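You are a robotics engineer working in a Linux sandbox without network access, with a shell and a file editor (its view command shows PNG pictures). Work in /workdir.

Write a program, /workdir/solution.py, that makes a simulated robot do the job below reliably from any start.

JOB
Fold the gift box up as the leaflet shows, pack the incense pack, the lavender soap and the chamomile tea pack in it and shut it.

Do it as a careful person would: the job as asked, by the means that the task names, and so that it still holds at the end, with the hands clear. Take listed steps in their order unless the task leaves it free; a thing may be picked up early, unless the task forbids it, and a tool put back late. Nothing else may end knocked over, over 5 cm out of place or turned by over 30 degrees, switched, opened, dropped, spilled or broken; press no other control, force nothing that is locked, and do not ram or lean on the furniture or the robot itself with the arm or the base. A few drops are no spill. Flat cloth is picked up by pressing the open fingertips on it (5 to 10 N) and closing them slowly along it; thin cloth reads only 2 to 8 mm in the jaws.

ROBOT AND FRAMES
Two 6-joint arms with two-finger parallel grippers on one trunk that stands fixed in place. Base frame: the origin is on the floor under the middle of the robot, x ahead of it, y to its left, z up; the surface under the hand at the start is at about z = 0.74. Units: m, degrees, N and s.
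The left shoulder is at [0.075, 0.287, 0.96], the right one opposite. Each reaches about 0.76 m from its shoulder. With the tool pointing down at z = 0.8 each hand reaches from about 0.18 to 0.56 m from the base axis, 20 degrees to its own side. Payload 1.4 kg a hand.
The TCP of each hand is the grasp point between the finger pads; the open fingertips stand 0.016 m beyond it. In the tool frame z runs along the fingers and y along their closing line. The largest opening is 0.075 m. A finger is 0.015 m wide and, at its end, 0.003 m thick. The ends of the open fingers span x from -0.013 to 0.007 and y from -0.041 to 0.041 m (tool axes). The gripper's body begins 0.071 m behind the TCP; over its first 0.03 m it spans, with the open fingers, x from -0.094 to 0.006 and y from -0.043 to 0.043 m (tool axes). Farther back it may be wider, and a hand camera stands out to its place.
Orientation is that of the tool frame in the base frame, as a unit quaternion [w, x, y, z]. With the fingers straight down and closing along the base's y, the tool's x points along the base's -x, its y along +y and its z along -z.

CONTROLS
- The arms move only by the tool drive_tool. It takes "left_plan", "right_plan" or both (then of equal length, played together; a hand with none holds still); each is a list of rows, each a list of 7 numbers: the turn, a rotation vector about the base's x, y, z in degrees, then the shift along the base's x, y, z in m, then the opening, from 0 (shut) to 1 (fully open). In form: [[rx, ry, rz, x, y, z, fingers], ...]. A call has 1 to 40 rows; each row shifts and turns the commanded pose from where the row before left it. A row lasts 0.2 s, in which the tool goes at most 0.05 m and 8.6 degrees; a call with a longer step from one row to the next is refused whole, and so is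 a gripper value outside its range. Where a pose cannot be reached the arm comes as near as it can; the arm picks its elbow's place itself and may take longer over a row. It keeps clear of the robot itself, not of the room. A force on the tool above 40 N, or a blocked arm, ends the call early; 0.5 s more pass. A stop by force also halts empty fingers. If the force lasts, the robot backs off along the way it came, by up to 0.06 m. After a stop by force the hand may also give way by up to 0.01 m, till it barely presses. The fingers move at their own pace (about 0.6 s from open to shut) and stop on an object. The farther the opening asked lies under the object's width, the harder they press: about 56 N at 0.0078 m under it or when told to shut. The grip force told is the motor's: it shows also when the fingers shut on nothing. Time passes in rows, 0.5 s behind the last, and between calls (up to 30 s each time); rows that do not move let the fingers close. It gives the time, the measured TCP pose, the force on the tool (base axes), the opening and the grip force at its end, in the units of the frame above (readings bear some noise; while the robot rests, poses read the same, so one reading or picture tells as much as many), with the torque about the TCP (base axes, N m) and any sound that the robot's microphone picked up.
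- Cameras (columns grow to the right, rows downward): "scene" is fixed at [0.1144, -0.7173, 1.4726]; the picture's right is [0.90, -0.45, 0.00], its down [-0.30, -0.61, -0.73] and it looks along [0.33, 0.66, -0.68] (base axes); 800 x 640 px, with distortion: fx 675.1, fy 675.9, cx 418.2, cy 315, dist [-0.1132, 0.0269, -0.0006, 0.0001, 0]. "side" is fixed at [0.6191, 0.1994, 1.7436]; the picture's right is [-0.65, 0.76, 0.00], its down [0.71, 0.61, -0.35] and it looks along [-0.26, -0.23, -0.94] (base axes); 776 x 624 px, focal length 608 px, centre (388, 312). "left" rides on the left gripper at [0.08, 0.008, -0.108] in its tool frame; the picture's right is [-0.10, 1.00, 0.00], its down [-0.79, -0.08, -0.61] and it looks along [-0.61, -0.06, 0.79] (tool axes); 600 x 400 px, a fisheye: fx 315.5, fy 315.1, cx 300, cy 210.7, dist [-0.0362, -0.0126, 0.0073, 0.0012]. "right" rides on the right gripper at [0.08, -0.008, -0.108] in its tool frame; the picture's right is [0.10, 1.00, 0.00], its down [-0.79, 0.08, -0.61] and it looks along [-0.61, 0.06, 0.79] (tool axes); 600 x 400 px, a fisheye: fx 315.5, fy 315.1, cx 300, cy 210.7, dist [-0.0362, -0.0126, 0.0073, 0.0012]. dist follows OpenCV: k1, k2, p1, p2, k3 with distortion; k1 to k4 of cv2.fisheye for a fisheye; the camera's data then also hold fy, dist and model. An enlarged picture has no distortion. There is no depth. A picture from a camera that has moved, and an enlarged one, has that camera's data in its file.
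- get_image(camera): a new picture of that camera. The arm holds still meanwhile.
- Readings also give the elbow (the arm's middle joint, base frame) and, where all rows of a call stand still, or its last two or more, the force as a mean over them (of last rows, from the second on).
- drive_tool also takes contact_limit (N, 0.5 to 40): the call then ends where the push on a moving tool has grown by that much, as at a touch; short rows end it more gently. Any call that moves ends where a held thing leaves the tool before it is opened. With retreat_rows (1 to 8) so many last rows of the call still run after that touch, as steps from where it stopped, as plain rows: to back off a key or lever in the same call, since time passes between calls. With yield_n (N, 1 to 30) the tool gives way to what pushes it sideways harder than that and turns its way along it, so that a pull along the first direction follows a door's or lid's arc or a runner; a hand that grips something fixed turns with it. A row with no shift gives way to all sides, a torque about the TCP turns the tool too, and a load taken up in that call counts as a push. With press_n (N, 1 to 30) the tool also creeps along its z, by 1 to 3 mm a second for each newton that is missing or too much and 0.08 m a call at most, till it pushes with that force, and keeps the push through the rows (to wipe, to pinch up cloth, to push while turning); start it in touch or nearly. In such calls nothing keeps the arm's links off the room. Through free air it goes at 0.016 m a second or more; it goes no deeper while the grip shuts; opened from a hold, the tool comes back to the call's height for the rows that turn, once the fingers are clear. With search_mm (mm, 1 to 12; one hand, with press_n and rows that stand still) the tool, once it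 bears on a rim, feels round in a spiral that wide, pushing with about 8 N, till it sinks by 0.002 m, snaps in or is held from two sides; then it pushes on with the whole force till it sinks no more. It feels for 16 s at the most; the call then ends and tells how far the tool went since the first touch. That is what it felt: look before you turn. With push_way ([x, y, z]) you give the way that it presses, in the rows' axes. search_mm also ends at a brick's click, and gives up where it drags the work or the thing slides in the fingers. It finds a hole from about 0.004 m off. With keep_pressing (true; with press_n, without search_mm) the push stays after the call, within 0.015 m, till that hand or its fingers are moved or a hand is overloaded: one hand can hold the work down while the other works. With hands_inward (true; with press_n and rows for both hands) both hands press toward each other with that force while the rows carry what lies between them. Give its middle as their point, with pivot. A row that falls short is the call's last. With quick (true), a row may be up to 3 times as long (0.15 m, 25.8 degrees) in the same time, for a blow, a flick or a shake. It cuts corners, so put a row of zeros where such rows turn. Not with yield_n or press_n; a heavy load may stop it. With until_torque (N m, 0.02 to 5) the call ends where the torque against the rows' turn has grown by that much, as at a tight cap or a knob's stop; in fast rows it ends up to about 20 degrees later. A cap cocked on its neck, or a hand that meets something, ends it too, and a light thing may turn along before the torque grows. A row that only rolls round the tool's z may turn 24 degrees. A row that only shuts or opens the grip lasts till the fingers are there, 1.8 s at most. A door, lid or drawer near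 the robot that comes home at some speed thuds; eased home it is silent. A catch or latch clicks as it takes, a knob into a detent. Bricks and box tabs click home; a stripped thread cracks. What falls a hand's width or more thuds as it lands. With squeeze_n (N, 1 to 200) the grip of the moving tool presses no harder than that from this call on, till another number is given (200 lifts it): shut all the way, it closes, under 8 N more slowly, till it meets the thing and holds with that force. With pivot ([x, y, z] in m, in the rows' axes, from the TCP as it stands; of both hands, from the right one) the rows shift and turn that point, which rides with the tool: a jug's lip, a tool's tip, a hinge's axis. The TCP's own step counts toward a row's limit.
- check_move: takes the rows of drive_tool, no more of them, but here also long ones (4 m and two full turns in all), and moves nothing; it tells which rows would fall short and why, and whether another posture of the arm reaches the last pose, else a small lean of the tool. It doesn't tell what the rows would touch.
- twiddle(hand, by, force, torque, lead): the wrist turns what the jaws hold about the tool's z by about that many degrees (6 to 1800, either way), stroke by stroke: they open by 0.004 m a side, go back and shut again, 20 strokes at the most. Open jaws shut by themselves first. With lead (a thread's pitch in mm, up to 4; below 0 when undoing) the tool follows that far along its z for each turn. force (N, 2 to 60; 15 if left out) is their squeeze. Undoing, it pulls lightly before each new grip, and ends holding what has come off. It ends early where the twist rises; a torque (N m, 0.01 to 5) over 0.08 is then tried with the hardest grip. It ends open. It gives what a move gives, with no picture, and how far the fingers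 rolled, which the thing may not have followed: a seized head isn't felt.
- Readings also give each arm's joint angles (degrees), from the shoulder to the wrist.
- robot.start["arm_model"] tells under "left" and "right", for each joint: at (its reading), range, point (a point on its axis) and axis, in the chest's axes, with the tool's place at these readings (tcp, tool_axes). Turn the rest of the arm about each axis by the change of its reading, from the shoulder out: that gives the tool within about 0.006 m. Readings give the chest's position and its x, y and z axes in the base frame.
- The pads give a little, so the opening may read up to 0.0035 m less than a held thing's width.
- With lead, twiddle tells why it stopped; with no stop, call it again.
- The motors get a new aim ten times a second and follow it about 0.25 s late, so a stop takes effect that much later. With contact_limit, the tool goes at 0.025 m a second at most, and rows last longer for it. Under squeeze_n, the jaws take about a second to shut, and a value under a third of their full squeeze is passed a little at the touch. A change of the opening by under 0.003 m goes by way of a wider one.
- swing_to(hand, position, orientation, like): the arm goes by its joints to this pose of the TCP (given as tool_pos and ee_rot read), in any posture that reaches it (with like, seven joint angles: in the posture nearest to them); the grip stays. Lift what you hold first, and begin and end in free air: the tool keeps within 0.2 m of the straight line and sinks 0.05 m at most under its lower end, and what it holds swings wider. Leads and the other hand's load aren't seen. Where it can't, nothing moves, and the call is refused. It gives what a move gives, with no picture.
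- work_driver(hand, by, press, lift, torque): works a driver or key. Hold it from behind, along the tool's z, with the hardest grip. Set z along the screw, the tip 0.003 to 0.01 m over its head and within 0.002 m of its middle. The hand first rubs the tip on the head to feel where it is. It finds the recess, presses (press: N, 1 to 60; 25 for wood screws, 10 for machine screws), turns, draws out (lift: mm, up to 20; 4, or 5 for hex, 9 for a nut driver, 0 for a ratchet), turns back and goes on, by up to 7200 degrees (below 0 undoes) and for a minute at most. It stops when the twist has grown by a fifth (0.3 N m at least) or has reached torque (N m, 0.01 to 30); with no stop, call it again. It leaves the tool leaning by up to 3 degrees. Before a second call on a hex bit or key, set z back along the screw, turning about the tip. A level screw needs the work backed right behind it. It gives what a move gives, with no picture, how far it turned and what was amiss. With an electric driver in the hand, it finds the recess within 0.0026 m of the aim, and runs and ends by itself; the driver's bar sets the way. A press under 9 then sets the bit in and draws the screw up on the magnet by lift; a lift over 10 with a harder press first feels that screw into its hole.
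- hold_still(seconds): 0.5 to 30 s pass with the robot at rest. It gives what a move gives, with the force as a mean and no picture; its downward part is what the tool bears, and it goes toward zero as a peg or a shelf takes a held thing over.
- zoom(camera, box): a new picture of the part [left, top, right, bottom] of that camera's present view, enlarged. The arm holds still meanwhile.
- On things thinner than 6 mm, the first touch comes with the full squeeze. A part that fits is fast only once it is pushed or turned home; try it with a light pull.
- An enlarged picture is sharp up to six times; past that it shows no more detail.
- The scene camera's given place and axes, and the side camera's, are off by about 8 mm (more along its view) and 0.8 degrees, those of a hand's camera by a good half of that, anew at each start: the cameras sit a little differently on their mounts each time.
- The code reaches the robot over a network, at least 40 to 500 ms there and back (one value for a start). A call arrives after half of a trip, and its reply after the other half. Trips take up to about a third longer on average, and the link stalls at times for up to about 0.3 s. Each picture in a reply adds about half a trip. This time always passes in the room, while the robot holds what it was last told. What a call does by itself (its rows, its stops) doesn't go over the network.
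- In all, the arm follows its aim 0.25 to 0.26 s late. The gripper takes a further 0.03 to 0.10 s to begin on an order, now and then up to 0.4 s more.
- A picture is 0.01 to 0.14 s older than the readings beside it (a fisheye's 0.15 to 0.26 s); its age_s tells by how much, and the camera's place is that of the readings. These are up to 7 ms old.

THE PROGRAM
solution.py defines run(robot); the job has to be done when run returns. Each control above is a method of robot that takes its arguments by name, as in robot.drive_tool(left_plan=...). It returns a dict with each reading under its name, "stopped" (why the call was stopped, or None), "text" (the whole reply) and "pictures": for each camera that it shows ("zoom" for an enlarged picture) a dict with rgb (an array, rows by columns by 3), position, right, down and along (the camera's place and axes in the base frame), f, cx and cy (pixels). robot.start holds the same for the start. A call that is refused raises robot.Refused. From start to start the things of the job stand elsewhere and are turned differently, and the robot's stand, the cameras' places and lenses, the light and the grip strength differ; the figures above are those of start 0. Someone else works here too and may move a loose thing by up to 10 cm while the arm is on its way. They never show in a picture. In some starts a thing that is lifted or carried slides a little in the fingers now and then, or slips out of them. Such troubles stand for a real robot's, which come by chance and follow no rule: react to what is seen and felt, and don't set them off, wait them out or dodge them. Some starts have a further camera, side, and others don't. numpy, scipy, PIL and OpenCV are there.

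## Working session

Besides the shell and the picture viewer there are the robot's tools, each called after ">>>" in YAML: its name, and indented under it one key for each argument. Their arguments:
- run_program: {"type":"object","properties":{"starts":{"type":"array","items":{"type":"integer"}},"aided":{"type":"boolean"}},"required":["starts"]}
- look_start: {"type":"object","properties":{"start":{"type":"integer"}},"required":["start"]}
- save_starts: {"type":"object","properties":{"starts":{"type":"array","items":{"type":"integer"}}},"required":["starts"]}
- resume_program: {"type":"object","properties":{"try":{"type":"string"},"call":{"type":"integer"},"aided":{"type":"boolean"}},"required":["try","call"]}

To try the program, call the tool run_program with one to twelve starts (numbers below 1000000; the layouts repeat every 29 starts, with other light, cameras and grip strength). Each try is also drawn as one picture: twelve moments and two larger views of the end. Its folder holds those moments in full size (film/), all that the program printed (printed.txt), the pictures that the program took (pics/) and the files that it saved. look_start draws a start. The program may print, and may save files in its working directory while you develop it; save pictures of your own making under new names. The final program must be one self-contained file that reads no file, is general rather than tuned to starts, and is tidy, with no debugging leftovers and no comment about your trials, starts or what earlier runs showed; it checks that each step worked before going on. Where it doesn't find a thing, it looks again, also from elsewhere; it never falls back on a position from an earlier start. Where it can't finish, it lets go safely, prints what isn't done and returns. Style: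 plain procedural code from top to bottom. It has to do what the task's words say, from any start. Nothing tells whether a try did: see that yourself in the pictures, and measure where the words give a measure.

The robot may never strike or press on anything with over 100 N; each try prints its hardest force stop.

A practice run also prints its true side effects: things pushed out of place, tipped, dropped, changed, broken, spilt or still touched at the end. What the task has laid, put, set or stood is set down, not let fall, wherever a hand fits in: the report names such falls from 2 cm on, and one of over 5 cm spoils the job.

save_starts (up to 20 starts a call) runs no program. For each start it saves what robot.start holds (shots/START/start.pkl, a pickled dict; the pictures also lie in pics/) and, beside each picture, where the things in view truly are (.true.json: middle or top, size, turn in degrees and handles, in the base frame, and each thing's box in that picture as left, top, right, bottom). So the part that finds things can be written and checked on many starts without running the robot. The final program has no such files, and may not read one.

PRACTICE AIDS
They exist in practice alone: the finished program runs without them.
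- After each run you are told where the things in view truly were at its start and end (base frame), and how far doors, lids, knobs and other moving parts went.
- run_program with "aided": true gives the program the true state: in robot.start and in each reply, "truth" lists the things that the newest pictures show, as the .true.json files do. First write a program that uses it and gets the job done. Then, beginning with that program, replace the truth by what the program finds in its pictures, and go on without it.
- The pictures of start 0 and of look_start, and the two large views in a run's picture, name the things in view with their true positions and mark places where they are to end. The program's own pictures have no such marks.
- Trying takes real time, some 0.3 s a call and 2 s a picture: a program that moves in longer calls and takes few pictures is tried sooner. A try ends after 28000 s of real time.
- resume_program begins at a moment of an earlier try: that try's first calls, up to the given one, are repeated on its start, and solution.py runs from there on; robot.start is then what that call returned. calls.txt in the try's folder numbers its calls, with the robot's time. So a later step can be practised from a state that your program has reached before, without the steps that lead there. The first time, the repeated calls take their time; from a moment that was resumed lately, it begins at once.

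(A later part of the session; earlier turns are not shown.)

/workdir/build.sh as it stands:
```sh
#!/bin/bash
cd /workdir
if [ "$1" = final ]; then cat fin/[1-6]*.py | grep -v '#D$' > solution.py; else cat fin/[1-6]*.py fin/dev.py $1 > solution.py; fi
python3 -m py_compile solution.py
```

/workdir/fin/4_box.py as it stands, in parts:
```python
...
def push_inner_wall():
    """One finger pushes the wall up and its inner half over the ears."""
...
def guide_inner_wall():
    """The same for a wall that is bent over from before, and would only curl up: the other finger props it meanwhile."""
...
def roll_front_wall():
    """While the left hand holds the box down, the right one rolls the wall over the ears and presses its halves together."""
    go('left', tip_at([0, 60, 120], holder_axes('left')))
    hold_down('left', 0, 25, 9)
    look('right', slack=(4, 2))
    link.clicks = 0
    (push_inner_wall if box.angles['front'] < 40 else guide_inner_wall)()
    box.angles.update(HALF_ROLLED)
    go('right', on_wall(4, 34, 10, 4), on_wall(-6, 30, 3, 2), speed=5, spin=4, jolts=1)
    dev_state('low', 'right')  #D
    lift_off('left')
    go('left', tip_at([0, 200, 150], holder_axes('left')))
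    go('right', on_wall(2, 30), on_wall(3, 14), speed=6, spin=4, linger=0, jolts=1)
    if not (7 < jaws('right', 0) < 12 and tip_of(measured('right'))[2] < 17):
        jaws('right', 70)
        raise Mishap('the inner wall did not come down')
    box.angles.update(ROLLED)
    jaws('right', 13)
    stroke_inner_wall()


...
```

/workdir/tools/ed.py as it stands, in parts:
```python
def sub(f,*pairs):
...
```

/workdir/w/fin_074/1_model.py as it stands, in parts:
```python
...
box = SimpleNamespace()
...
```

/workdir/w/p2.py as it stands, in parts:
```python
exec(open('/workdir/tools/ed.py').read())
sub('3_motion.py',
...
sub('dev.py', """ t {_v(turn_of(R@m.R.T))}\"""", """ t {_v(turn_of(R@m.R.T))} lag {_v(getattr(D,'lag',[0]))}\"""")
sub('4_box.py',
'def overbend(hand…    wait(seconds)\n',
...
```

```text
truly, at the end (base frame, m): gift box middle [0.394, -0.114, 0.741], turned 13.0 degrees; incense pack middle [0.469, -0.406, 0.75], turned 24.0 degrees; gift box inside top [0.393, -0.112, 0.743], turned 13.0 degrees; lavender soap middle [0.507, 0.303, 0.75], turned 108.0 degrees; chamomile tea pack middle [0.61, 0.399, 0.75], turned 11.0 degrees; gift box left front ear middle [0.35, -0.204, 0.765], turned to 89.6 degrees (shut 90.0, open 0.0); gift box wall top middle [0.411, -0.191, 0.79], turned to 80.8 degrees (shut 90.0, open 0.0); gift box front wall middle [0.412, -0.194, 0.766], turned to 89.5 degrees (shut 90.0, open 0.0); gift box inner wall middle [0.41, -0.187, 0.767], turned to 98.2 degrees (shut 90.0, open 0.0); gift box lid flap middle [0.328, 0.181, 0.742], turned to 0.1 degrees (shut 90.0, open 0.0); gift box left side middle [0.304, -0.134, 0.766], turned to 90.2 degrees (shut 90.0, open 0.0); gift box right front ear middle [0.472, -0.177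, 0.765], turned to 89.6 degrees (shut 90.0, open 0.0); gift box lid middle [0.349, 0.087, 0.741], turned to 0.0 degrees (shut 90.0, open 0.0); gift box left back ear middle [0.313, -0.05, 0.765], turned to 86.9 degrees (shut 90.0, open 0.0); gift box right lid wing middle [0.451, 0.113, 0.742], turned to 0.5 degrees (shut 90.0, open 0.0); gift box left lid wing middle [0.245, 0.067, 0.742], turned to 0.9 degrees (shut 90.0, open 0.0)
truly, parts that move: gift box lid turns from 90 (shut) to 0 (open) degrees: 0 at the start, -0.4 to 1.6 on the way, 0 at the end; gift box right lid wing turns from 90 (shut) to 0 (open) degrees: 0 at the start, 0 to 0.7 on the way, 0.5 at the end; gift box back wall turns from 90 (shut) to 0 (open) degrees: -0 at the start, -2.8 to 5.5 on the way, -0 at the end; gift box right back ear turns from 90 (shut) to 0 (open) degrees: 0 at the start, -27.8 to 147.3 on the way, 84.4 at the end; gift box lid flap turns from 90 (shut) to 0 (open) degrees: 0 at the start, 0 to 0.5 on the way, 0.1 at the end; gift box left lid wing turns from 90 (shut) to 0 (open) degrees: 0 at the start, 0 to 1.4 on the way, 0.9 at the end; gift box left side turns from 90 (shut) to 0 (open) degrees: 0 at the start, 0 to 146 on the way, 90.2 at the end; gift box left back ear turns from 90 (shut) to 0 (open) degrees: 0 at the start, -23.3 to 150 on the way, 86.9 at the end
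fold and lock the front wall: FORCED
fold and lock the front wall: FORCED
fold and lock the front wall: the inner wall did not come down
Not done: raise the back wall; fold the near wing; fold the far wing; fold the flap; set the box down for packing; pack the incense pack; pack the lavender soap; pack the chamomile tea pack; shut the lid

start 117: the program ran to its end; ended at 784 s after 499 calls; force stops 0; side effects: none; picture: runs/075_start117/film.png
truly, at the start (base frame, m): gift box middle [0.319, -0.168, 0.741], turned 20.0 degrees; incense pack middle [0.575, -0.393, 0.75], turned 175.0 degrees; gift box inside top [0.318, -0.167, 0.743], turned 20.0 degrees; lavender soap middle [0.322, 0.242, 0.75], turned -42.0 degrees; chamomile tea pack middle [0.468, 0.146, 0.75], turned 41.0 degrees; gift box lid middle [0.247, 0.025, 0.741], turned to 0.0 degrees (shut 90.0, open 0.0); gift box right lid wing middle [0.345, 0.065, 0.741], turned to 0.0 degrees (shut 90.0, open 0.0); gift box back wall middle [0.282, -0.069, 0.741], turned to -0.0 degrees (shut 90.0, open 0.0); gift box lid flap middle [0.214, 0.115, 0.741], turned to 0.0 degrees (shut 90.0, open 0.0); gift box left lid wing middle [0.147, -0.008, 0.741], turned to 0.0 degrees (shut 90.0, open 0.0); gift box right back ear middle [0.391, -0.029, 0.741], turned to 0.0 degrees (shut 90.0, open 0.0); gift box front wall middle [0.356, -0.267, 0.741], turned to -0.0 degrees (shut 90.0, open 0.0); gift box left back ear middle [0.174, -0.11, 0.741], turned to 0.0 degrees (shut 90.0, open 0.0); gift box wall top middle [0.365, -0.293, 0.741], turned to -0.0 degrees (shut 90.0, open 0.0); gift box inner wall middle [0.375, -0.318, 0.741], turned to 0.0 degrees (shut 90.0, open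 0.0); gift box left side middle [0.21, -0.208, 0.741], turned to 0.0 degrees (shut 90.0, open 0.0)
truly, at the end (base frame, m): gift box middle [0.384, -0.124, 0.742], turned 9.0 degrees; incense pack middle [0.575, -0.393, 0.75], turned 175.0 degrees; gift box inside top [0.384, -0.122, 0.743], turned 9.0 degrees; lavender soap middle [0.346, 0.372, 0.75], turned 14.0 degrees; chamomile tea pack middle [0.554, 0.311, 0.75], turned 1.0 degrees; gift box left front ear middle [0.336, -0.211, 0.766], turned to 89.6 degrees (shut 90.0, open 0.0); gift box wall top middle [0.397, -0.201, 0.79], turned to 80.8 degrees (shut 90.0, open 0.0); gift box front wall middle [0.398, -0.204, 0.766], turned to 89.5 degrees (shut 90.0, open 0.0); gift box inner wall middle [0.397, -0.197, 0.767], turned to 98.3 degrees (shut 90.0, open 0.0); gift box left side middle [0.294, -0.139, 0.766], turned to 89.8 degrees (shut 90.0, open 0.0); gift box lid flap middle [0.334, 0.175, 0.742], turned to 0.0 degrees (shut 90.0, open 0.0); gift box right front ear middle [0.459, -0.191, 0.766], turned to 89.6 degrees (shut 90.0, open 0.0); gift box left back ear middle [0.307, -0.055, 0.766], turned to 85.5 degrees (shut 90.0, open 0.0); gift box lid middle [0.35, 0.08, 0.741], turned to 0.0 degrees (shut 90.0, open 0.0); gift box right side middle [0.475, -0.108, 0.766], turned to 89.7 degrees (shut 90.0, open 0.0); gift box left lid wing middle [0.246, 0.066, 0.742], turned to 0.9 degrees (shut 90.0, open 0.0)
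truly, parts that move: gift box lid turns from 90 (shut) to 0 (open) degrees: 0 at the start, -0.8 to 1.5 on the way, 0 at the end; gift box right lid wing turns from 90 (shut) to 0 (open) degrees: 0 at the start, 0 to 0.6 on the way, 0.5 at the end; gift box back wall turns from 90 (shut) to 0 (open) degrees: -0 at the start, -2.4 to 3.9 on the way, -0 at the end; gift box lid flap turns from 90 (shut) to 0 (open) degrees: 0 at the start, 0 to 0.5 on the way, 0 at the end; gift box left lid wing turns from 90 (shut) to 0 (open) degrees: 0 at the start, 0 to 1.2 on the way, 0.9 at the end; gift box right back ear turns from 90 (shut) to 0 (open) degrees: 0 at the start, -29.9 to 150.3 on the way, 86.4 at the end; gift box front wall turns from 90 (shut) to 0 (open) degrees: -0 at the start, -2.9 to 90.6 on the way, 89.5 at the end; gift box left back ear turns from 90 (shut) to 0 (open) degrees: 0 at the start, -30.8 to 148 on the way, 85.5 at the end
fold and lock the front wall: FORCED
fold and lock the front wall: FORCED
Not done: raise the back wall; fold the near wing; fold the far wing; fold the flap; set the box down for packing; pack the incense pack; pack the lavender soap; pack the chamomile tea pack; shut the lid

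start 118: the program ran to its end; ended at 911 s after 560 calls; force stops 0; side effects: none; picture: runs/075_start118/film.png
truly, at the start (base frame, m): gift box middle [0.264, -0.024, 0.741], turned 17.0 degrees; incense pack middle [0.617, -0.342, 0.75], turned 22.0 degrees; gift box inside top [0.263, -0.023, 0.743], turned 17.0 degrees; lavender soap middle [0.484, 0.299, 0.75], turned -2.0 degrees; chamomile tea pack middle [0.359, 0.354, 0.75], turned -130.0 degrees; gift box front wall middle [0.295, -0.125, 0.741], turned to -0.0 degrees (shut 90.0, open 0.0); gift box wall top middle [0.304, -0.151, 0.741], turned to -0.0 degrees (shut 90.0, open 0.0); gift box inner wall middle [0.312, -0.177, 0.741], turned to -0.0 degrees (shut 90.0, open 0.0); gift box right front ear middle [0.406, -0.092, 0.741], turned to -0.0 degrees (shut 90.0, open 0.0); gift box right side middle [0.374, 0.01, 0.741], turned to 0.0 degrees (shut 90.0, open 0.0); gift box left front ear middle [0.186, -0.161, 0.741], turned to -0.0 degrees (shut 90.0, open 0.0); gift box left side middle [0.153, -0.059, 0.741], turned to 0.0 degrees (shut 90.0, open 0.0); gift box right lid wing middle [0.302, 0.207, 0.741], turned to 0.0 degrees (shut 90.0, open 0.0); gift box back wall middle [0.232, 0.077, 0.741], turned to -0.0 degrees (shut 90.0, open 0.0); gift box right back ear middle [0.343, 0.111, 0.741], turned to 0.0 degrees (shut 90.0, open 0.0); gift box lid middle [0.202, 0.173, 0.741], turned to -0.0 degrees (shut 90.0, open 0.0)
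truly, at the end (base frame, m): gift box middle [0.388, -0.107, 0.742], turned 10.0 degrees; incense pack middle [0.617, -0.342, 0.75], turned 22.0 degrees; gift box inside top [0.387, -0.105, 0.743], turned 10.0 degrees; lavender soap middle [0.521, 0.309, 0.75], turned 1.0 degrees; chamomile tea pack middle [0.377, 0.374, 0.75], turned -167.0 degrees; gift box left front ear middle [0.34, -0.195, 0.766], turned to 89.6 degrees (shut 90.0, open 0.0); gift box wall top middle [0.402, -0.184, 0.79], turned to 80.0 degrees (shut 90.0, open 0.0); gift box front wall middle [0.403, -0.187, 0.766], turned to 89.5 degrees (shut 90.0, open 0.0); gift box lid flap middle [0.333, 0.191, 0.742], turned to 0.0 degrees (shut 90.0, open 0.0); gift box inner wall middle [0.401, -0.18, 0.767], turned to 99.0 degrees (shut 90.0, open 0.0); gift box left side middle [0.297, -0.123, 0.766], turned to 88.7 degrees (shut 90.0, open 0.0); gift box right front ear middle [0.464, -0.172, 0.766], turned to 89.6 degrees (shut 90.0, open 0.0); gift box lid middle [0.35, 0.096, 0.741], turned to 0.1 degrees (shut 90.0, open 0.0); gift box left lid wing middle [0.246, 0.08, 0.742], turned to 1.0 degrees (shut 90.0, open 0.0); gift box right lid wing middle [0.453, 0.119, 0.742], turned to 0.5 degrees (shut 90.0, open 0.0); gift box left back ear middle [0.309, -0.04, 0.766], turned to 86.3 degrees (shut 90.0, open 0.0)
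truly, parts that move: gift box front wall turns from 90 (shut) to 0 (open) degrees: -0 at the start, -2.2 to 90.9 on the way, 89.5 at the end; gift box wall top turns from 90 (shut) to 0 (open) degrees: -0 at the start, -0.1 to 98 on the way, 80 at the end; gift box inner wall turns from 90 (shut) to 0 (open) degrees: -0 at the start, -0 to 107.7 on the way, 99 at the end; gift box right front ear turns from 90 (shut) to 0 (open) degrees: -0 at the start, -15.8 to 149.2 on the way, 89.6 at the end; gift box right side turns from 90 (shut) to 0 (open) degrees: 0 at the start, 0 to 143.3 on the way, 88.7 at the end; gift box left front ear turns from 90 (shut) to 0 (open) degrees: -0 at the start, -23.7 to 150.2 on the way, 89.6 at the end; gift box left side turns from 90 (shut) to 0 (open) degrees: 0 at the start, 0 to 146.3 on the way, 88.7 at the end; gift box right lid wing turns from 90 (shut) to 0 (open) degrees: 0 at the start, 0 to 0.6 on the way, 0.5 at the end
fold and lock the front wall: FORCED
fold and lock the front wall: FORCED
Not done: raise the back wall; fold the near wing; fold the far wing; fold the flap; set the box down for packing; pack the incense pack; pack the lavender soap; pack the chamomile tea pack; shut the lid

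start 119: the program ran to its end; ended at 1057 s after 624 calls; force stops 0; side effects: none; picture: runs/075_start119/film.png
truly, at the start (base frame, m): gift box middle [0.325, -0.016, 0.741], turned -16.0 degrees; incense pack middle [0.434, -0.3, 0.75], turned 123.0 degrees; gift box inside top [0.325, -0.014, 0.743], turned -16.0 degrees; lavender soap middle [0.629, 0.373, 0.75], turned 83.0 degrees; chamomile tea pack middle [0.529, 0.24, 0.75], turned -53.0 degrees; gift box lid middle [0.382, 0.182, 0.741], turned to 0.0 degrees (shut 90.0, open 0.0); gift box lid flap middle [0.408, 0.275, 0.741], turned to 0.0 degrees (shut 90.0, open 0.0); gift box left lid wing middle [0.281, 0.214, 0.741], turned to 0.0 degrees (shut 90.0, open 0.0); gift box right lid wing middle [0.484, 0.156, 0.741], turned to 0.0 degrees (shut 90.0, open 0.0); gift box front wall middle [0.295, -0.118, 0.741], turned to -0.0 degrees (shut 90.0, open 0.0); gift box back wall middle [0.354, 0.086, 0.741], turned to -0.0 degrees (shut 90.0, open 0.0); gift box wall top middle [0.288, -0.144, 0.741], turned to -0.0 degrees (shut 90.0, open 0.0); gift box left front ear middle [0.184, -0.087, 0.741], turned to -0.0 degrees (shut 90.0, open 0.0); gift box inner wall middle [0.28, -0.17, 0.741], turned to 0.0 degrees (shut 90.0, open 0.0); gift box left side middle [0.214, 0.016, 0.741], turned to 0.0 degrees (shut 90.0, open 0.0); gift box left back ear middle [0.243, 0.117, 0.741], turned to 0.0 degrees (shut 90.0, open 0.0)
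truly, at the end (base frame, m): gift box middle [0.393, -0.121, 0.742], turned 10.0 degrees; incense pack middle [0.585, -0.369, 0.75], turned 171.0 degrees; gift box inside top [0.393, -0.119, 0.743], turned 10.0 degrees; lavender soap middle [0.607, 0.368, 0.75], turned 10.0 degrees; chamomile tea pack middle [0.459, 0.368, 0.75], turned 10.0 degrees; gift box left front ear middle [0.345, -0.209, 0.766], turned to 89.6 degrees (shut 90.0, open 0.0); gift box wall top middle [0.407, -0.198, 0.79], turned to 80.4 degrees (shut 90.0, open 0.0); gift box front wall middle [0.408, -0.201, 0.766], turned to 89.5 degrees (shut 90.0, open 0.0); gift box inner wall middle [0.406, -0.194, 0.767], turned to 98.6 degrees (shut 90.0, open 0.0); gift box lid flap middle [0.338, 0.177, 0.742], turned to 0.0 degrees (shut 90.0, open 0.0); gift box left side middle [0.302, -0.137, 0.766], turned to 88.7 degrees (shut 90.0, open 0.0); gift box right front ear middle [0.469, -0.186, 0.766], turned to 89.6 degrees (shut 90.0, open 0.0); gift box lid middle [0.356, 0.082, 0.741], turned to 0.0 degrees (shut 90.0, open 0.0); gift box left back ear middle [0.314, -0.054, 0.766], turned to 86.2 degrees (shut 90.0, open 0.0); gift box left lid wing middle [0.251, 0.066, 0.742], turned to 0.4 degrees (shut 90.0, open 0.0); gift box right side middle [0.483, -0.104, 0.766], turned to 89.2 degrees (shut 90.0, open 0.0)
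truly, parts that move: gift box lid turns from 90 (shut) to 0 (open) degrees: 0 at the start, -0.3 to 1.4 on the way, 0 at the end; gift box lid flap turns from 90 (shut) to 0 (open) degrees: 0 at the start, 0 to 0.6 on the way, 0 at the end; gift box left lid wing turns from 90 (shut) to 0 (open) degrees: 0 at the start, 0 to 0.5 on the way, 0.4 at the end; gift box right lid wing turns from 90 (shut) to 0 (open) degrees: 0 at the start, 0 to 0.6 on the way, 0.5 at the end; gift box front wall turns from 90 (shut) to 0 (open) degrees: -0 at the start, -3 to 90.7 on the way, 89.5 at the end; gift box back wall turns from 90 (shut) to 0 (open) degrees: -0 at the start, -2.7 to 2.3 on the way, -0 at the end; gift box wall top turns from 90 (shut) to 0 (open) degrees: -0 at the start, -0.2 to 85.7 on the way, 80.4 at the end; gift box left front ear turns from 90 (shut) to 0 (open) degrees: -0 at the start, -27.3 to 146.6 on the way, 89.6 at the end
fold the far side up: the ear slid out of the fingers
fold and lock the front wall: FORCED
fold and lock the front wall: FORCED
Not done: raise the back wall; fold the near wing; fold the far wing; fold the flap; set the box down for packing; pack the incense pack; pack the lavender soap; pack the chamomile tea pack; shut the lid

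start 120: the program ran to its end; ended at 839 s after 509 calls; force stops 0; side effects: none; picture: runs/075_start120/film.png
truly, at the start (base frame, m): gift box middle [0.412, -0.119, 0.741], turned -22.0 degrees; incense pack middle [0.607, -0.142, 0.75], turned 90.0 degrees; gift box inside top [0.412, -0.117, 0.743], turned -22.0 degrees; lavender soap middle [0.522, 0.397, 0.75], turned 76.0 degrees; chamomile tea pack middle [0.395, 0.322, 0.75], turned 87.0 degrees; gift box left side middle [0.304, -0.075, 0.741], turned to 0.0 degrees (shut 90.0, open 0.0); gift box left front ear middle [0.264, -0.175, 0.741], turned to -0.0 degrees (shut 90.0, open 0.0); gift box left back ear middle [0.344, 0.022, 0.741], turned to 0.0 degrees (shut 90.0, open 0.0); gift box front wall middle [0.372, -0.217, 0.741], turned to -0.0 degrees (shut 90.0, open 0.0); gift box wall top middle [0.362, -0.242, 0.741], turned to -0.0 degrees (shut 90.0, open 0.0); gift box back wall middle [0.451, -0.021, 0.741], turned to -0.0 degrees (shut 90.0, open 0.0); gift box left lid wing middle [0.393, 0.115, 0.741], turned to 0.0 degrees (shut 90.0, open 0.0); gift box inner wall middle [0.352, -0.267, 0.741], turned to 0.0 degrees (shut 90.0, open 0.0); gift box right side middle [0.519, -0.162, 0.741], turned to 0.0 degrees (shut 90.0, open 0.0); gift box lid flap middle [0.525, 0.162, 0.741], turned to 0.0 degrees (shut 90.0, open 0.0); gift box right front ear middle [0.478, -0.262, 0.741], turned to -0.0 degrees (shut 90.0, open 0.0)
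truly, at the end (base frame, m): gift box middle [0.401, -0.119, 0.741], turned 13.0 degrees; incense pack middle [0.524, -0.433, 0.75], turned 164.0 degrees; gift box inside top [0.401, -0.118, 0.743], turned 13.0 degrees; lavender soap middle [0.522, 0.397, 0.75], turned 76.0 degrees; chamomile tea pack middle [0.369, 0.366, 0.75], turned 13.0 degrees; gift box left front ear middle [0.357, -0.209, 0.766], turned to 89.6 degrees (shut 90.0, open 0.0); gift box wall top middle [0.418, -0.196, 0.79], turned to 80.2 degrees (shut 90.0, open 0.0); gift box front wall middle [0.419, -0.199, 0.766], turned to 89.5 degrees (shut 90.0, open 0.0); gift box inner wall middle [0.417, -0.192, 0.767], turned to 98.8 degrees (shut 90.0, open 0.0); gift box left side middle [0.311, -0.139, 0.766], turned to 88.7 degrees (shut 90.0, open 0.0); gift box lid flap middle [0.335, 0.176, 0.742], turned to 0.1 degrees (shut 90.0, open 0.0); gift box right front ear middle [0.479, -0.182, 0.766], turned to 89.6 degrees (shut 90.0, open 0.0); gift box left back ear middle [0.32, -0.055, 0.766], turned to 85.7 degrees (shut 90.0, open 0.0); gift box lid middle [0.356, 0.082, 0.742], turned to -0.0 degrees (shut 90.0, open 0.0); gift box left lid wing middle [0.253, 0.062, 0.742], turned to 0.2 degrees (shut 90.0, open 0.0); gift box right lid wing middle [0.459, 0.108, 0.742], turned to 0.5 degrees (shut 90.0, open 0.0)
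truly, parts that move: gift box left side turns from 90 (shut) to 0 (open) degrees: 0 at the start, 0 to 147 on the way, 88.7 at the end; gift box left front ear turns from 90 (shut) to 0 (open) degrees: -0 at the start, -25.7 to 147.1 on the way, 89.6 at the end; gift box left back ear turns from 90 (shut) to 0 (open) degrees: 0 at the start, -26.1 to 148.7 on the way, 85.7 at the end; gift box front wall turns from 90 (shut) to 0 (open) degrees: -0 at the start, -1.9 to 90.6 on the way, 89.5 at the end; gift box wall top turns from 90 (shut) to 0 (open) degrees: -0 at the start, -0 to 97.9 on the way, 80.2 at the end; gift box back wall turns from 90 (shut) to 0 (open) degrees: -0 at the start, -2.2 to 1.9 on the way, 0 at the end; gift box left lid wing turns from 90 (shut) to 0 (open) degrees: 0 at the start, 0 to 0.3 on the way, 0.2 at the end; gift box inner wall turns from 90 (shut) to 0 (open) degrees: 0 at the start, 0 to 109.9 on the way, 98.8 at the end
fold and lock the front wall: FORCED
fold and lock the front wall: FORCED
Not done: raise the back wall; fold the near wing; fold the far wing; fold the flap; set the box down for packing; pack the incense pack; pack the lavender soap; pack the chamomile tea pack; shut the lid
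```

```bash
cd /workdir; for s in 101 102 103 105 106 117 118 119 120; do echo "== $s $(awk '/== fold and lock the front wall 1/{p=1} p' runs/075_start$s/log.txt | grep -o "front[0-9]*([0-9]*) top[0-9]*([0-9]*)\|low r.*\|click, click\|STOP.\{50\}" | cut -c1-90 | sed 's/ear[+-]*[0-9]* *//g; s/side[+-]*[0-9]* *//g; s/ e .*|//' | tr '\n' ';')"; done; awk '/== fold and lock the front wall 2/{p=1} p' runs/075_start116/log.txt | grep -v "  s[012]\|drag\|bear\|find_box" | cut -c1-140 | head -42; awk '/== fold the far side up 0/{p=1} /== fold the far side up 1/{p=0} p' runs/075_start119/log.txt | grep -v "  s[012]\|drag\|bear\|find_box" | tail -16 | cut -c1-150
```

```text
== 101 front40(43) top5(1);front52(51) top54(55);low r w29.8 tip 6,-67,4 ;click, click;
== 102 front46(47) top26(29);front53(52) top54(57);STOP stopped in row 8 (right hand): the held thing lef;low r w30.6 tip 8,-73,3 ;click, click;
== 103 front50(51) top25(47);front51(50) top54(48);low r w30.5 tip 5,-68,4 ;click, click;
== 105 front51(49) top25(47);front52(50) top55(48);low r w30.1 tip 5,-73,4 ;STOP stopped in row 3 (right hand): the held thing lef;click, click;
== 106 front50(51) top54(49);front40(40) top21(39);low r w30.0 tip 6,-73,5 ;click, click;
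== 117 front47(48) top18(21);front51(52) top54(56);low r w30.8 tip 5,-66,4 ;click, click;
== 118 front10(13) top8(9);front21(24) top11(9);front51(51) top54(55);low r w29.1 tip 5,-72,2 ;STOP stopped in row 1 (right hand): the held thing lef;click, click;
== 119 front50(47) top25(45);front51(50) top25(46);low r w30.4 tip 5,-69,3 ;STOP stopped in row 3 (right hand): the held thing lef;click, click;
== 120 front47(48) top21(24);front52(52) top54(56);low r w30.4 tip 6,-66,4 ;click, click;
692 == fold and lock the front wall 2
727 look#61 r n147 b0.02 d 3,-10,1 t -1,0,1 lag 0,2,4 est 396,-136,14 true 393,-127,13
736 look#62 r n152 b0.05 d 0,-2,2 t -1,0,0 lag 0,0,0 est 392,-128,13 true 393,-127,13
743 look#63 r n106 b0.03 d 4,-19,0 t 0,1,1 lag 0,0,1 est 392,-126,13 true 393,-127,13
748 look#64 r n180 b0.02 d -5,19,2 t -4,-3,-1 lag 1,1,-1 front41(46) top9(3) est 386,-109,12 true 393,-127,13
748 FORCED front 30
759 look#65 r n132 b0.01 d -3,10,0 t 0,0,0 lag 0,0,-1 est 393,-125,13 true 398,-135,14
764   g r w60.9 tip 9,-159,53 e -1,1,1 F -1,1,1 | front42
767   g r w60.9 tip 8,-124,48 e -2,1,-3 F 1,-1,-1 | 
771   g r w60.9 tip 9,-95,54 e -2,0,-3 F 1,-1,-1 | 
775   g r w60.3 tip 12,-70,53 e 2,-8,-6 F 0,-3,-1 | front76
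778   g r w46.0 tip 13,-70,45 e 8,-10,-5 F 1,-2,-1 | front77 inner-1 top1
783   g r w42.7 tip 11,-68,41 e 9,-10,-3 F 1,-2,-1 | front79
786   g r w39.2 tip 10,-69,38 e 9,-8,4 F -1,-3,1 | front82
789   g r w31.8 tip 6,-73,26 e 6,-8,4 F -1,-2,3 | top3
793   g r w30.9 tip 6,-95,17 e 6,-18,22 F -2,-4,12 | front56 inner14 top17
793 low r w30.9 tip 6,-95,17 e 6,-18,22 F -2,-4,12 | 
801   g r w13.9 tip 6,-87,22 e 5,-8,18 F -2,-1,10 | front69 inner6 top14
804 jaws r w2.3 tip 7,-78,25 e 7,1,22 F -5,-1,13 | front89 inner-3 top1
806 jaws r w70.4 tip 2,-81,8 e 2,-2,5 F -5,0,3 | front51 inner2 top7
806 !! the inner wall did not come down
806 == fold and lock the front wall 3
838 look#70 r n147 b0.02 d 2,-11,1 t -1,0,0 lag -2,1,1 est 392,-122,13 true 387,-109,14
846 look#71 r n160 b0.05 d 0,-1,2 t -1,0,0 lag 1,1,1 est 388,-112,13 true 387,-109,14
853 look#72 r n118 b0.17 d 1,1,0 t -1,0,0 lag 1,-1,0 est 387,-111,13 true 387,-109,14
859 look#73 r n170 b0.02 d -2,-2,2 t -3,-2,0 lag 1,0,-2 front36(48) top18(6) est 387,-112,13 true 387,-109,14
859 FORCED front 30
869 look#74 r n126 b0.01 d -4,8,1 t 0,0,0 lag 0,0,-1 est 387,-109,13 true 392,-116,14
875   g r w0.1 tip -3,-159,36 e -2,-2,-1 F 1,0,0 | 
878   g r w0.1 tip -2,-141,52 e -2,-1,-3 F 2,-2,0 | 
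881   g r w9.8 tip -1,-118,68 e -1,-4,-4 F 2,-1,-2 | front63
884   g r w35.3 tip 0,-102,70 e -1,-7,-5 F 1,-3,-1 | front86
888   g r w49.5 tip 0,-92,68 e -2,-19,-2 F 0,-6,2 | ear-93 front91 inner11 top22 ear+93
891   g r w54.3 tip 1,-81,56 e -1,-19,4 F -2,-6,3 | ear-96 top58 ear+96
894   g r w54.4 tip 4,-68,41 e 2,-6,12 F -2,-3,6 | inner13 top83
897   g r w47.7 tip 5,-64,27 e 4,7,12 F -2,0,4 | side-90 ear-92 side+90 inner18 top98 ear+92
901   g r w29.6 tip 6,-72,5 e 6,5,11 F -2,1,5 | ear-90 inner57 ear+90
901 low r w29.6 tip 6,-72,5 e 6,5,11 F -2,1,5 | 
909   g r w16.2 tip 5,-75,6 e 4,3,3 F 0,0,1 | front89 inner96 top75
911 jaws r w8.5 tip 4,-77,6 e 4,2,3 F 1,0,1 | inner108 top73
913 jaws r w13.4 tip 4,-77,6 e 4,1,3 F -1,0,1 | inner100 top78
915   g r w13.4 tip -3,-78,11 e -2,1,-4 F 0,0,0 | 
193 look#28 l n208 b0.00 d -4,4,1 t 0,0,1 lag 1,1,2 est 322,-14,-16 true 325,-16,-16
198 look#29 r n158 b0.00 d -1,-7,2 t 0,0,-1 lag 0,1,4 est 321,-18,-17 true 325,-16,-16
213 look#30 l n181 b0.00 d 17,-19,0 t 0,0,6 lag 1,0,0 est 333,-60,1 true 302,-34,-4
216 look#31 r n170 b0.00 d -1,-1,0 t 0,0,0 lag -1,-1,0 est 299,-38,-4 true 302,-34,-4
230 look#32 l n197 b0.00 d 25,-23,0 t 0,0,10 lag 1,2,0 est 338,-87,14 true 284,-64,5
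233 look#33 r n186 b0.00 d -1,-1,1 t 0,0,0 lag -1,-1,-2 est 280,-68,4 true 284,-64,5
253 look#34 l n173 b0.00 d 22,-8,0 t 0,0,-4 lag 0,0,0 est 341,-91,15 true 334,-82,19
262 look#35 r n75 b0.01 d -2,1,1 t 1,1,0 lag 2,0,2 est 330,-87,19 true 334,-82,19
267 look#36 r n67 b0.01 d 0,-1,0 t 0,0,0 lag 0,-1,0 est 335,-83,20 true 334,-82,19
272 down r w42.5 tip 121,-155,0 e 2,-2,7 F -1,0,3 | 
278 look#37 r n67 b0.01 d 0,-1,0 t 0,0,0 lag 0,-2,-3 est 335,-83,20 true 334,-82,19
284 down r w42.9 tip 115,-140,1 e 0,-1,8 F -3,0,4 | 
284 height 0.13
286 jaws r w33.3 tip 113,-139,1 e -2,-1,8 F -3,0,4 | 
286 STOP stopped in row 10 (right hand): the held thing left the tool; the commanded
290 !! the ear slid out of the fingers
```

```bash
cd /workdir; cat > /tmp/e.py <<'E'
exec(open('/workdir/tools/ed.py').read())
sub('4_box.py',"""    (push_inner_wall if box.angles['front'] < 40 else guide_inner_wall)()
""","""    if box.angles['front'] + box.angles['top'] < 60:
        push_inner_wall()
    else:
        guide_inner_wall()
""")
E
python3 /tmp/e.py; sed -n 1,120p fin/2_vision.py; cat fin/5_items.py
```

```text
# ---------------------------------------------------------------- reading pictures

# log(red / green) and log(blue / green), in deep shadow, in fair light and overexposed: at these levels of green
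LEVELS = (30, 100, 250)
COLOURS = {'grey': ((0.22, -0.26), (0.11, -0.07), (0.01, -0.05)),
           'cloth': ((-0.05, -0.38), (-0.12, -0.23), (-0.25, -0.2)),
           'card': ((0.46, -0.76), (0.26, -0.43), (0.06, -0.26)),
           'dark wood': ((0.65, -0.05),) * 3,
           'incense pack': ((1.02, -0.58), (0.68, -0.44), (0.38, -0.3)),
           'lavender soap': ((0.26, 0.2), (0.18, 0.2), (0.09, 0.07)),
           'chamomile tea pack': ((0.35, -1.7), (0.24, -1.35), (0, -0.62))}


def project(view, P):
    """Pixels of points given in the fisheye camera's own axes."""
    r = np.hypot(P[..., 0], P[..., 1]) + 1e-9
    t = np.arctan2(r, P[..., 2])
    k = np.polyval([*view.dist[::-1], 1], np.minimum(t * t, 2)) * t / r
    return k[..., None] * P[..., :2] * view.focal + view.centre


def pixels(view, P):
    """Pixels of points in the base frame."""
    return project(view, (P - view.eye) @ view.axes)


def sample(image, uv):
    uv = uv.astype(np.float32)
    return cv2.remap(image, uv[..., 0], uv[..., 1], cv2.INTER_LINEAR, borderMode=cv2.BORDER_REPLICATE)


def cover(shape, outlines):
    """A mask of the convex hulls of these sets of pixels."""
    mask = np.zeros(shape[:2], np.uint8)
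    for uv in outlines:
        cv2.fillConvexPoly(mask, cv2.convexHull((16 * uv).astype(np.int32)), 1, shift=4)
    return mask


def own_hand(view, mount, width):
    """The pixels that the camera's own hand hides."""
    finger = ([(6.5, 0, 16), (-5.5, 0, 16), (6.5, 3, 16), (6.5, 7, -11), (-34, 0, -11), (-34, 7, -11)],
              [(6.5, 0, -11), (6.5, 7, -11), (-34, 0, -11), (-58, 0, -33), (6.5, 16, -33), (6.5, 0, -33)],
              [(6.5, 0, -33), (6.5, 16, -33), (-58, 0, -33), (-98, 0, -45), (6.5, 26, -58), (-98, 26, -58), (6.5, 0, -76)])
    parts = [np.array(part) * [1, s, 1] + s * width / 2 * Y for part in finger for s in (1, -1)]
    parts.append(np.array([(x, y, z) for x in (6, -94) for y in (-62, -30, 0, 30, 62) for z in (-60, -90)]))
    mask = cover(view.rgb.shape, [project(view, (part - mount[0]) @ mount[1]) for part in parts])
    mask[[0, -1]] = mask[:, [0, -1]] = 1
    return cv2.dilate(mask, np.ones((9, 9), np.uint8))


def off_colour(rgb, name):
    """How far each pixel lies off this colour, as it looks at the pixel's brightness."""
    usual = np.array([np.interp(np.arange(256), LEVELS, ratio) for ratio in zip(*COLOURS[name])], np.float32).T
    return np.log((rgb[..., ::2] + 4) / (rgb[..., 1:2] + 4)) - usual[rgb[..., 1].astype(np.uint8)]


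def colour_cast(rgb):
    """How far the cloth in this picture lies off its usual colour, as far as a cast can explain it."""
    off = off_colour(rgb, 'cloth')
    cloth = off[(norm(off) < 0.17) & (rgb[..., 1] > 40)]
    return np.clip(np.median(cloth, 0), -0.1, 0.1) if len(cloth) > 10000 else np.zeros(2)


def sort_colours(view):
    """For each colour a mask of the pixels that are nearest to it. The soap's white label counts as soap."""
    rgb = cv2.GaussianBlur(view.rgb, (0, 0), 0.7)
    nearest = np.argmin([norm(off_colour(rgb, name)) for name in COLOURS], 0).astype(np.uint8)
    nearest[rgb.max(2) < 22] = 0
    kinds = list(COLOURS)
    soap = kinds.index('lavender soap')
    nearest[(nearest == soap) & (rgb[..., 2] < 55)] = 0
    nearest[view.hidden > 0] = 0
    rims = cv2.morphologyEx(np.uint8(nearest == soap), cv2.MORPH_CLOSE, np.ones((3, 3), np.uint8))
    for rim in cv2.findContours(rims, cv2.RETR_EXTERNAL, cv2.CHAIN_APPROX_SIMPLE)[0]:
        cv2.fillConvexPoly(nearest, cv2.convexHull(rim), soap)
    return {name: np.float32((nearest == k) & (view.hidden == 0)) for k, name in enumerate(kinds)}


def climb(score, start, steps):
    """The local maximum of the score, and its place."""
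    simplex = np.vstack([np.zeros(len(steps)), np.eye(len(steps))])
    result = minimize(lambda x: -score(start + x * steps), simplex[0], method='Nelder-Mead',
                      options=dict(initial_simplex=simplex, xatol=0.04, fatol=np.inf))
    return -result.fun, start + result.x * steps


def calibrate_mount(view, mount, width):
    """The camera's true place and axes on the tool, from where the open fingertips show against card."""
    corners = np.array([(-20, 0, 2.6), (-5.5, 0, 16), (6.5, 0, 16), (6.5, 2.3, 16), (6.5, 6.0, -5)])
    rim = np.vstack([np.linspace(a, b, n, endpoint=False) for a, b, n in zip(corners, corners[1:], (14, 12, 4, 24))])
    place, axes = mount
    tint = view.rgb[..., 0] - view.rgb[..., 2]
    steps = np.arange(-20, 20.1, 0.25)
    shifts = np.stack(np.meshgrid(steps, steps), -1).reshape(-1, 1, 2)
    tips, seen = [], []
    for s in (1, -1):
        P = rim * [1, s, 1] + s * (width / 2 + 0.7) * Y
        uv = project(view, (P - place) @ axes)
        out = unit(np.gradient(uv, axis=0))[:, ::-1] * [s, -s]
        contrast = (sample(tint, uv + shifts + out) - sample(tint, uv + shifts - out)).mean(1)
        link.note('contrast', contrast.max().round(1), shifts[contrast.argmax(), 0])  #D
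        check(contrast.max() > 10, 'a fingertip does not show against the card')
        tips.append(P[22:34].mean(0))
        seen.append(project(view, (tips[-1] - place) @ axes) + shifts[contrast.argmax(), 0])

    def misfit(x):
        return np.r_[(project(view, (tips - place - x[:3]) @ turn(x[3:]) @ axes) - seen).ravel() / 0.3, x[:3] / 4, x[3:] / 0.3]
    x = least_squares(misfit, np.zeros(6)).x
    return place + x[:3], turn(-x[3:]) @ axes


# ---------------------------------------------------------------- the box in a picture: roughly, by its silhouette

RIMS = [points_round(outline, 50) for _, _, _, outline in PANELS.values()]
RIM_PANEL = np.repeat(np.arange(len(RIMS)), [len(rim) for rim in RIMS])




# ---------------------------------------------------------------- the things to pack

# In the box frame: X, Y and the direction of the long side; and the corners of the room that each thing may take up,
# clear of the wings, the flap and the things that follow it.
PLACES = {'incense pack': (0, 52, 0), 'lavender soap': (38, -15, 90), 'chamomile tea pack': (-36, -15, 90)}
ROOM = {'incense pack': ((-81, 28), (81, 81)), 'lavender soap': ((2, -67), (81, 76)), 'chamomile tea pack': ((-81, -67), (81, 76))}
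LEAFLET_X = 560
WORK_AREA = np.float32(both_halves([(70, -280), (165, -160), (165, 290), (110, 350)]))
WORK_PLACES = (*SIDE_PLACES.values(), EAR_PLACE, (388, -118, 7), PACKING_PLACE)
OPEN = {**{named(kind, s): 90 for kind in ('side', 'ear', 'rear', 'wing') for s in (1, -1)}, **ROLLED, 'back': 24, 'lid': 16, 'flap': 73}
OPEN_BOX = np.vstack(panel_rims(OPEN)) @ turn(PACKING_PLACE[2] * Z).T + [*PACKING_PLACE[:2], TABLE]


def find_items(views):
    link.views = views
    for name in ITEMS:
        fits = [fit for view in views if (fit := spot_item(view, name))]
        items[name] = max(fits, key=lambda fit: fit.quality, default=None)
        dev_item('survey', name)  #D


def look_at_item(hand, name):
    items[name] = spot_item(picture(hand), name, give=1.5)
    dev_item('near', name)  #D
    check(items[name], 'it is not where it was seen')


def best_grasp(name, hands=SIDE, card=None):
    """The plainest grasp across the thing that an arm reaches past the box, or past these points of `card`: its
    awkwardness, the hand and the pose (base frame). With none, the awkwardness is infinite."""
    item, width = items[name], ITEMS[name][1]
    card = np.vstack(panel_rims(box.angles)) @ box.axes.T + box.origin if card is None else card
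    grip, floor = (width + 20, CARD) if inside_box(name) else (75, 0)
    grasps = [(np.inf, None, None)]
    for hand, flip, skew, pitch, lean in product(hands, (0, 180), (0, 15, -15, 28, -28), (-15, -25, -35, -45, -5), (0, 10, -10)):
        pose = tip_at([*item.centre[:2], TABLE + floor + 4.5 + 0.6 * abs(lean)], aim(item.yaw + flip + skew, pitch, lean), grip)
        if at_ease(hand, pose):
            centres, radii = hand_balls(pose)
            clash = max(0, (radii[:, None] + 32 - norm(centres[:, None] - card)).max())
            far = norm(pose.p - shoulder(hand)) / 1000
            grasps.append((abs(skew) / 10 + abs(lean) / 5 + abs(pitch + 15) / 40 + clash / 4 + far / 2, hand, pose))
    return min(grasps, key=lambda grasp: grasp[0])


def shoving_way(name, hand):
    """The first and last pose (base frame) of shut fingers that push the thing toward the middle of the arm's reach."""
    item = items[name]
    way = unit((shoulder(hand) + 400 * X - item.centre) * [1, 1, 0])
    half = np.array(ITEMS[name]) / 2
    depth = (half / (abs(way @ turn(item.yaw * Z)) + 1e-6)).min()
    ways = []
    for gap, yaw, pitch, lean in product((20, 10, 0), range(0, 360, 15), (-10, -25, -45), (0, 20, -20, 35, -35, 50, -50)):
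        start = tip_at([*(item.centre - (depth + gap) * way)[:2], TABLE + 6], aim(yaw, pitch, lean))
        end = shifted(start, (gap + 60) * way)
        if start.R[2, 2] < -0.6 and at_ease(hand, start) and at_ease(hand, end):
            ways.append((abs(lean) - pitch - 30 * abs(start.R[:, 1] @ way) - 3 * gap, start, end))
    check(ways, 'no hand reaches it')
    return min(ways, key=lambda way: way[0])[1:]


def shove(name):
    hand = min(SIDE, key=lambda hand: norm(items[name].centre - shoulder(hand)))
    travel(hand, to_box(shifted(shoving_way(name, hand)[0], 45 * Z)))
    look_at_item(hand, name)
    start, end = map(to_box, shoving_way(name, hand))
    travel(hand, shifted(start, 45 * Z))
    settle(hand, shifted(start, 30 * Z), 3, rounds=2)
    nudge(hand, -30 * Z, speed=8)
    nudge(hand, end.p - start.p, speed=10)
    dev_state('shoved', hand)  #D
    go(hand, shifted(end, 45 * Z), linger=2)
    look_at_item(hand, name)


def lower(hand, pose, height):
    """Brings the hand down on this pose (box frame) from that height, and tells whether it has got there. Far out,
    friction holds the arm back by centimetres, so the command sinks on for as long as the hand follows it."""
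    settle(hand, shifted(pose, height * Z), 1.5, rounds=2)
    check(arms[hand].read.grip > 15, 'it slipped out of the fingers')
    nudge(hand, -height * Z, speed=9)
    short, step, gain = (measured(hand).p - pose.p)[2], 0, 0
    while short > 2.5 and gain >= 0.35 * step:
        step = min(short, sink(hand, pose.p, 4))
        nudge(hand, -step * Z, speed=5)
        gain = short - (measured(hand).p - pose.p)[2]
        short -= gain
        dev_state('  further', hand)  #D
    dev_state('lowered', hand)  #D
    return short < 9


def pick_up(name):
    """Gives the hand and the pose (base frame) in which it has gripped the thing."""
    for _ in range(3):
        if not best_grasp(name)[1]:
            shove(name)
    _, hand, pose = best_grasp(name)
    check(hand, 'no hand reaches it')
    travel(hand, to_box(within_reach(hand, shifted(pose, 100 * Z))))
    for _ in range(5):
        before = pose
        look_at_item(hand, name)
        pose = best_grasp(name, [hand])[2]
        check(pose, 'this hand does not reach it')
        low = arms[hand].read.p[2] < pose.p[2] + 60
        if low and norm(pose.p - before.p) < 12 and norm(turn_of(pose.R @ before.R.T)) < 17:
            break
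        if norm(turn_of(pose.R @ before.R.T)) > 90:
            travel(hand, to_box(shifted(pose, 45 * Z)))
        go(hand, to_box(shifted(pose, 45 * Z)), spin=8)
    check(lower(hand, to_box(pose), 32), 'a finger landed on something')
    check(-5 < jaws(hand, 0, 20) - ITEMS[name][1] < 22, 'the fingers missed it')
    return hand, shifted(pose, (to_base(measured(hand)).p - pose.p) * Z)


def holds(hand, name):
    return arms[hand].command.grip == 0 and arms[hand].read.grip > ITEMS[name][1] - 12


def put_down(hand, pose):
    """Lowers the held thing to this pose (box frame), lets go of it and draws the fingers up."""
    check(lower(hand, shifted(pose, -Z), 56), 'it has come down on something')
    jaws(hand, min(arms[hand].read.grip + 10, 75))
    nudge(hand, 70 * Z, speed=20)


def in_the_way(name, centre, yaw):
    """How deep the thing would lie in the room that the blank and the hands need."""
    rim = cuboid(ITEMS[name], centre, yaw)
    here = np.array([*box.origin[:2], heading(box.axes[:, 0])])
    depths = []
    for x, y, turned in (*np.linspace(here, WORK_PLACES[0], 3), *WORK_PLACES):
        points = (rim - [x, y, 0]) @ turn(turned * Z)
        depths += [cv2.pointPolygonTest(WORK_AREA, tuple(point[:2]), True) for point in points[:len(rim) // 2]]
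    return max(0, *depths)


def parking_place(name, hand, grasp):
    """A place on free cloth, out of the way and easy to reach, and the pose (base frame) that sets the thing down there."""
    places = []
    for x, y in product(range(280, 620, 30), range(310, 560, 30)):
        centre = np.array([x, y * SIDE[hand], TABLE + 10])
        yaw = heading(shoulder(hand) - centre)
        twist = turn((yaw - heading(np.cross(grasp.R[:, 1], -Z))) * Z)
        pose = Pose(centre * [1, 1, 0] + twist @ ((grasp.p - items[name].centre) * [1, 1, 0]) + grasp.p[2] * Z, twist @ grasp.R, 75)
        if not at_ease(hand, pose) or not at_ease(hand, tip_at(centre, aim(yaw, -25), 75)):
            continue
        ground = cuboid(np.add(ITEMS[name], (70, 50, 0)) * [1, 1, 0], centre - 10 * Z, yaw)
        uvs = [pixels(view, ground)[None] for view in link.views]
        cloth = sum(sample(view.colours['cloth'] + view.colours[name], uv) for view, uv in zip(link.views, uvs))
        seen = sum(sample(np.float32(view.hidden == 0), uv) for view, uv in zip(link.views, uvs))
        crowding = sum(max(0, 130 - norm(other.centre - centre)) for other in items.values() if other and other is not items[name])
        cost = norm(centre - items[name].centre) + 30 * in_the_way(name, centre, yaw) + 30 * crowding + 1500 * (cloth <= seen / 2).mean()
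        places.append((cost, centre, pose))
    check(places, 'there is no place to put it')
    return min(places, key=lambda place: place[0])[1:]


def put_aside(hand, name, grasp):
    """Sets the held thing down at a parking place, and tells whether it lies there."""
    centre, pose = parking_place(name, hand, grasp)
    go(hand, *(to_box(shifted(p, 45 * Z, 0)) for p in (grasp, pose)), speed=20, spin=6)
    put_down(hand, to_box(shifted(pose, 0, 0)))
    look_at_item(hand, name)
    return norm(items[name].centre - centre) < 30


def park(name):
    """Puts a thing aside if it lies where the box is to be folded, or where no hand can grip it squarely."""
    check(items[name], 'it is not to be seen')
    parked = False
    for _ in range(3):
        if best_grasp(name, card=OPEN_BOX)[0] < 1 and (parked or in_the_way(name, items[name].centre, items[name].yaw) < 8):
            return
        hand, grasp = pick_up(name)
        parked = put_aside(hand, name, grasp)
        travel(hand, rest_pose(hand))


def inside_box(name):
    return (abs((items[name].centre - box.origin) @ box.axes)[:2] < (90, 85)).all()


def lies_well(name):
    rim = ((cuboid(ITEMS[name], items[name].centre, items[name].yaw) - box.origin) @ box.axes)[:, :2]
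    return (rim > ROOM[name][0]).all() and (rim < ROOM[name][1]).all()


def placed(name, grasp):
    """The two poses (box frame) in which a hand that has this grasp (base frame) sets the thing down at its place."""
    x, y, direction = PLACES[name]
    start = to_box(grasp)
    height = tip_of(start)[2] + (0 if inside_box(name) else CARD)
    return [tip_at([x, y, height], turn((yaw - heading(np.cross(start.R[:, 1], -Z))) * Z) @ start.R) for yaw in (direction, direction + 180)]


def headroom(pose, load, width, card):
    """How far a hand and the points of its load (tool frame) must be lifted from this pose to pass well over the card."""
    centres, radii = hand_balls(pose._replace(grip=width))
    offsets = card - np.vstack([centres, pose.p + load @ pose.R.T])[:, None]
    cap = (np.r_[radii, np.zeros(len(load))][:, None] + 30) ** 2 - norm(offsets[..., :2]) ** 2
    return (offsets[..., 2] + np.sqrt(abs(cap)))[cap > 0].max(initial=42)


def way_in(hand, name, grasp):
    """The lowest way (box frame) that takes the held thing past the open lid, or else over it, to above its place.
    None if the arm can follow none, or if the hand leans too far to fit into the box."""
    def twist(pose):
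        return (heading(pose.R[:, 0]) - heading(home - pose.p) + 180) % 360 - 180
    start, home = to_box(shifted(grasp, 0, 0)), (shoulder(hand) - box.origin) @ box.axes
    drawn_in = to_box(shifted(grasp, min(0, LEAFLET_X - 40 - grasp.p[0]) * X)).p
    load = (cuboid(ITEMS[name], items[name].centre, items[name].yaw) - grasp.p) @ grasp.R
    card = np.vstack(panel_rims(box.angles, [points_round(panel[3], 15) for panel in PANELS.values()]))
    ways = [(np.inf, None)]
    for end, lane, early in product(placed(name, grasp), ((), ((165, 280), (145, 110)), ((185, 280), (160, 110))), (1, 0.5, 2)):
        corners = np.array([start.p, drawn_in, *([x, min(y, drawn_in[1]), drawn_in[2]] for x, y in lane), end.p])
        points = np.vstack([*(np.linspace(a, b, int(norm(b - a) / 20) + 1, endpoint=False) for a, b in zip(corners, corners[1:])), end.p])
        twists = np.interp(np.linspace(0, 1, len(points)) ** early, (0, 1), (twist(start), twist(end)))
        poses = [Pose(p, turn((heading(home - p) + t - heading(start.R[:, 0])) * Z) @ start.R, 0) for p, t in zip(points, twists)]
        lifts = maximum_filter1d([headroom(pose, load, ITEMS[name][1], card) for pose in poses], 3)
        way = [shifted(pose, lift * Z) for pose, lift in zip(poses, lifts)]
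        if start.R[2, 2] < -0.88 and all(at_ease(hand, to_base(pose), 10) for pose in way):
            ways.append((lifts.sum() + abs(twists).mean() + abs(twists[-1]), way))
    return min(ways, key=lambda way: way[0])[1]


def carry_in(hand, name, grasp, way):
    """Carries the thing along this way and sets it down on the box's floor. If that fails, it is put back."""
    end = min(placed(name, grasp), key=lambda pose: norm(turn_of(pose.R @ way[-1].R.T)))
    way_back = [to_base(pose) for pose in way[::-1]]
    link.note('way', hand, [round(tip_of(p)[2]) for p in way], _v(way[len(way) // 2].p), round(heading(end.R[:, 0])))  #D
    go(hand, *way, speed=22, spin=8)
    try:
        check(holds(hand, name), 'it slipped out of the fingers')
        look(hand, slack=ANYWHERE, moved=True)
        check(at_packing_place(45), 'the box has been moved')
        go(hand, shifted(end, 60 * Z))
        look(hand, slack=(6, 3), moved=True)
        put_down(hand, end)
    except Mishap:
        if holds(hand, name):
            go(hand, *map(to_box, way_back), speed=22, spin=8)
            put_down(hand, to_box(shifted(grasp, 0, 0)))
        raise


def pack(name):
    check(items[name], 'it is not to be seen')
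    inside = inside_box(name)
    if not at_packing_place(30):
        set_box_down()
    if inside:
        travel('left', tip_at([0, -10, 110], aim(120), 75))
        look('left', slack=ANYWHERE, moved=True)
        look_at_item('left', name)
        travel('left', rest_pose('left'))
        if lies_well(name):
            return
    for _ in range(3):
        hand, grasp = pick_up(name)
        way = way_in(hand, name, grasp)
        if way:
            break
        put_aside(hand, name, grasp)
    check(way, 'the arm finds no way to carry it into the box')
    carry_in(hand, name, grasp, way)
    jaws(hand, 75)
    look(hand, slack=(6, 3))
    look_at_item(hand, name)
    travel(hand, rest_pose(hand))
    check(lies_well(name), 'it does not lie well in the box')
```

```bash
cd /workdir; ./build.sh; tail -3 solution.py | cut -c1-80
```

```text
    try: _run(robot)
    finally:
        _note('END',D.n,'calls',{k:round(v) for k,v in D.true.items()}); open('l
```

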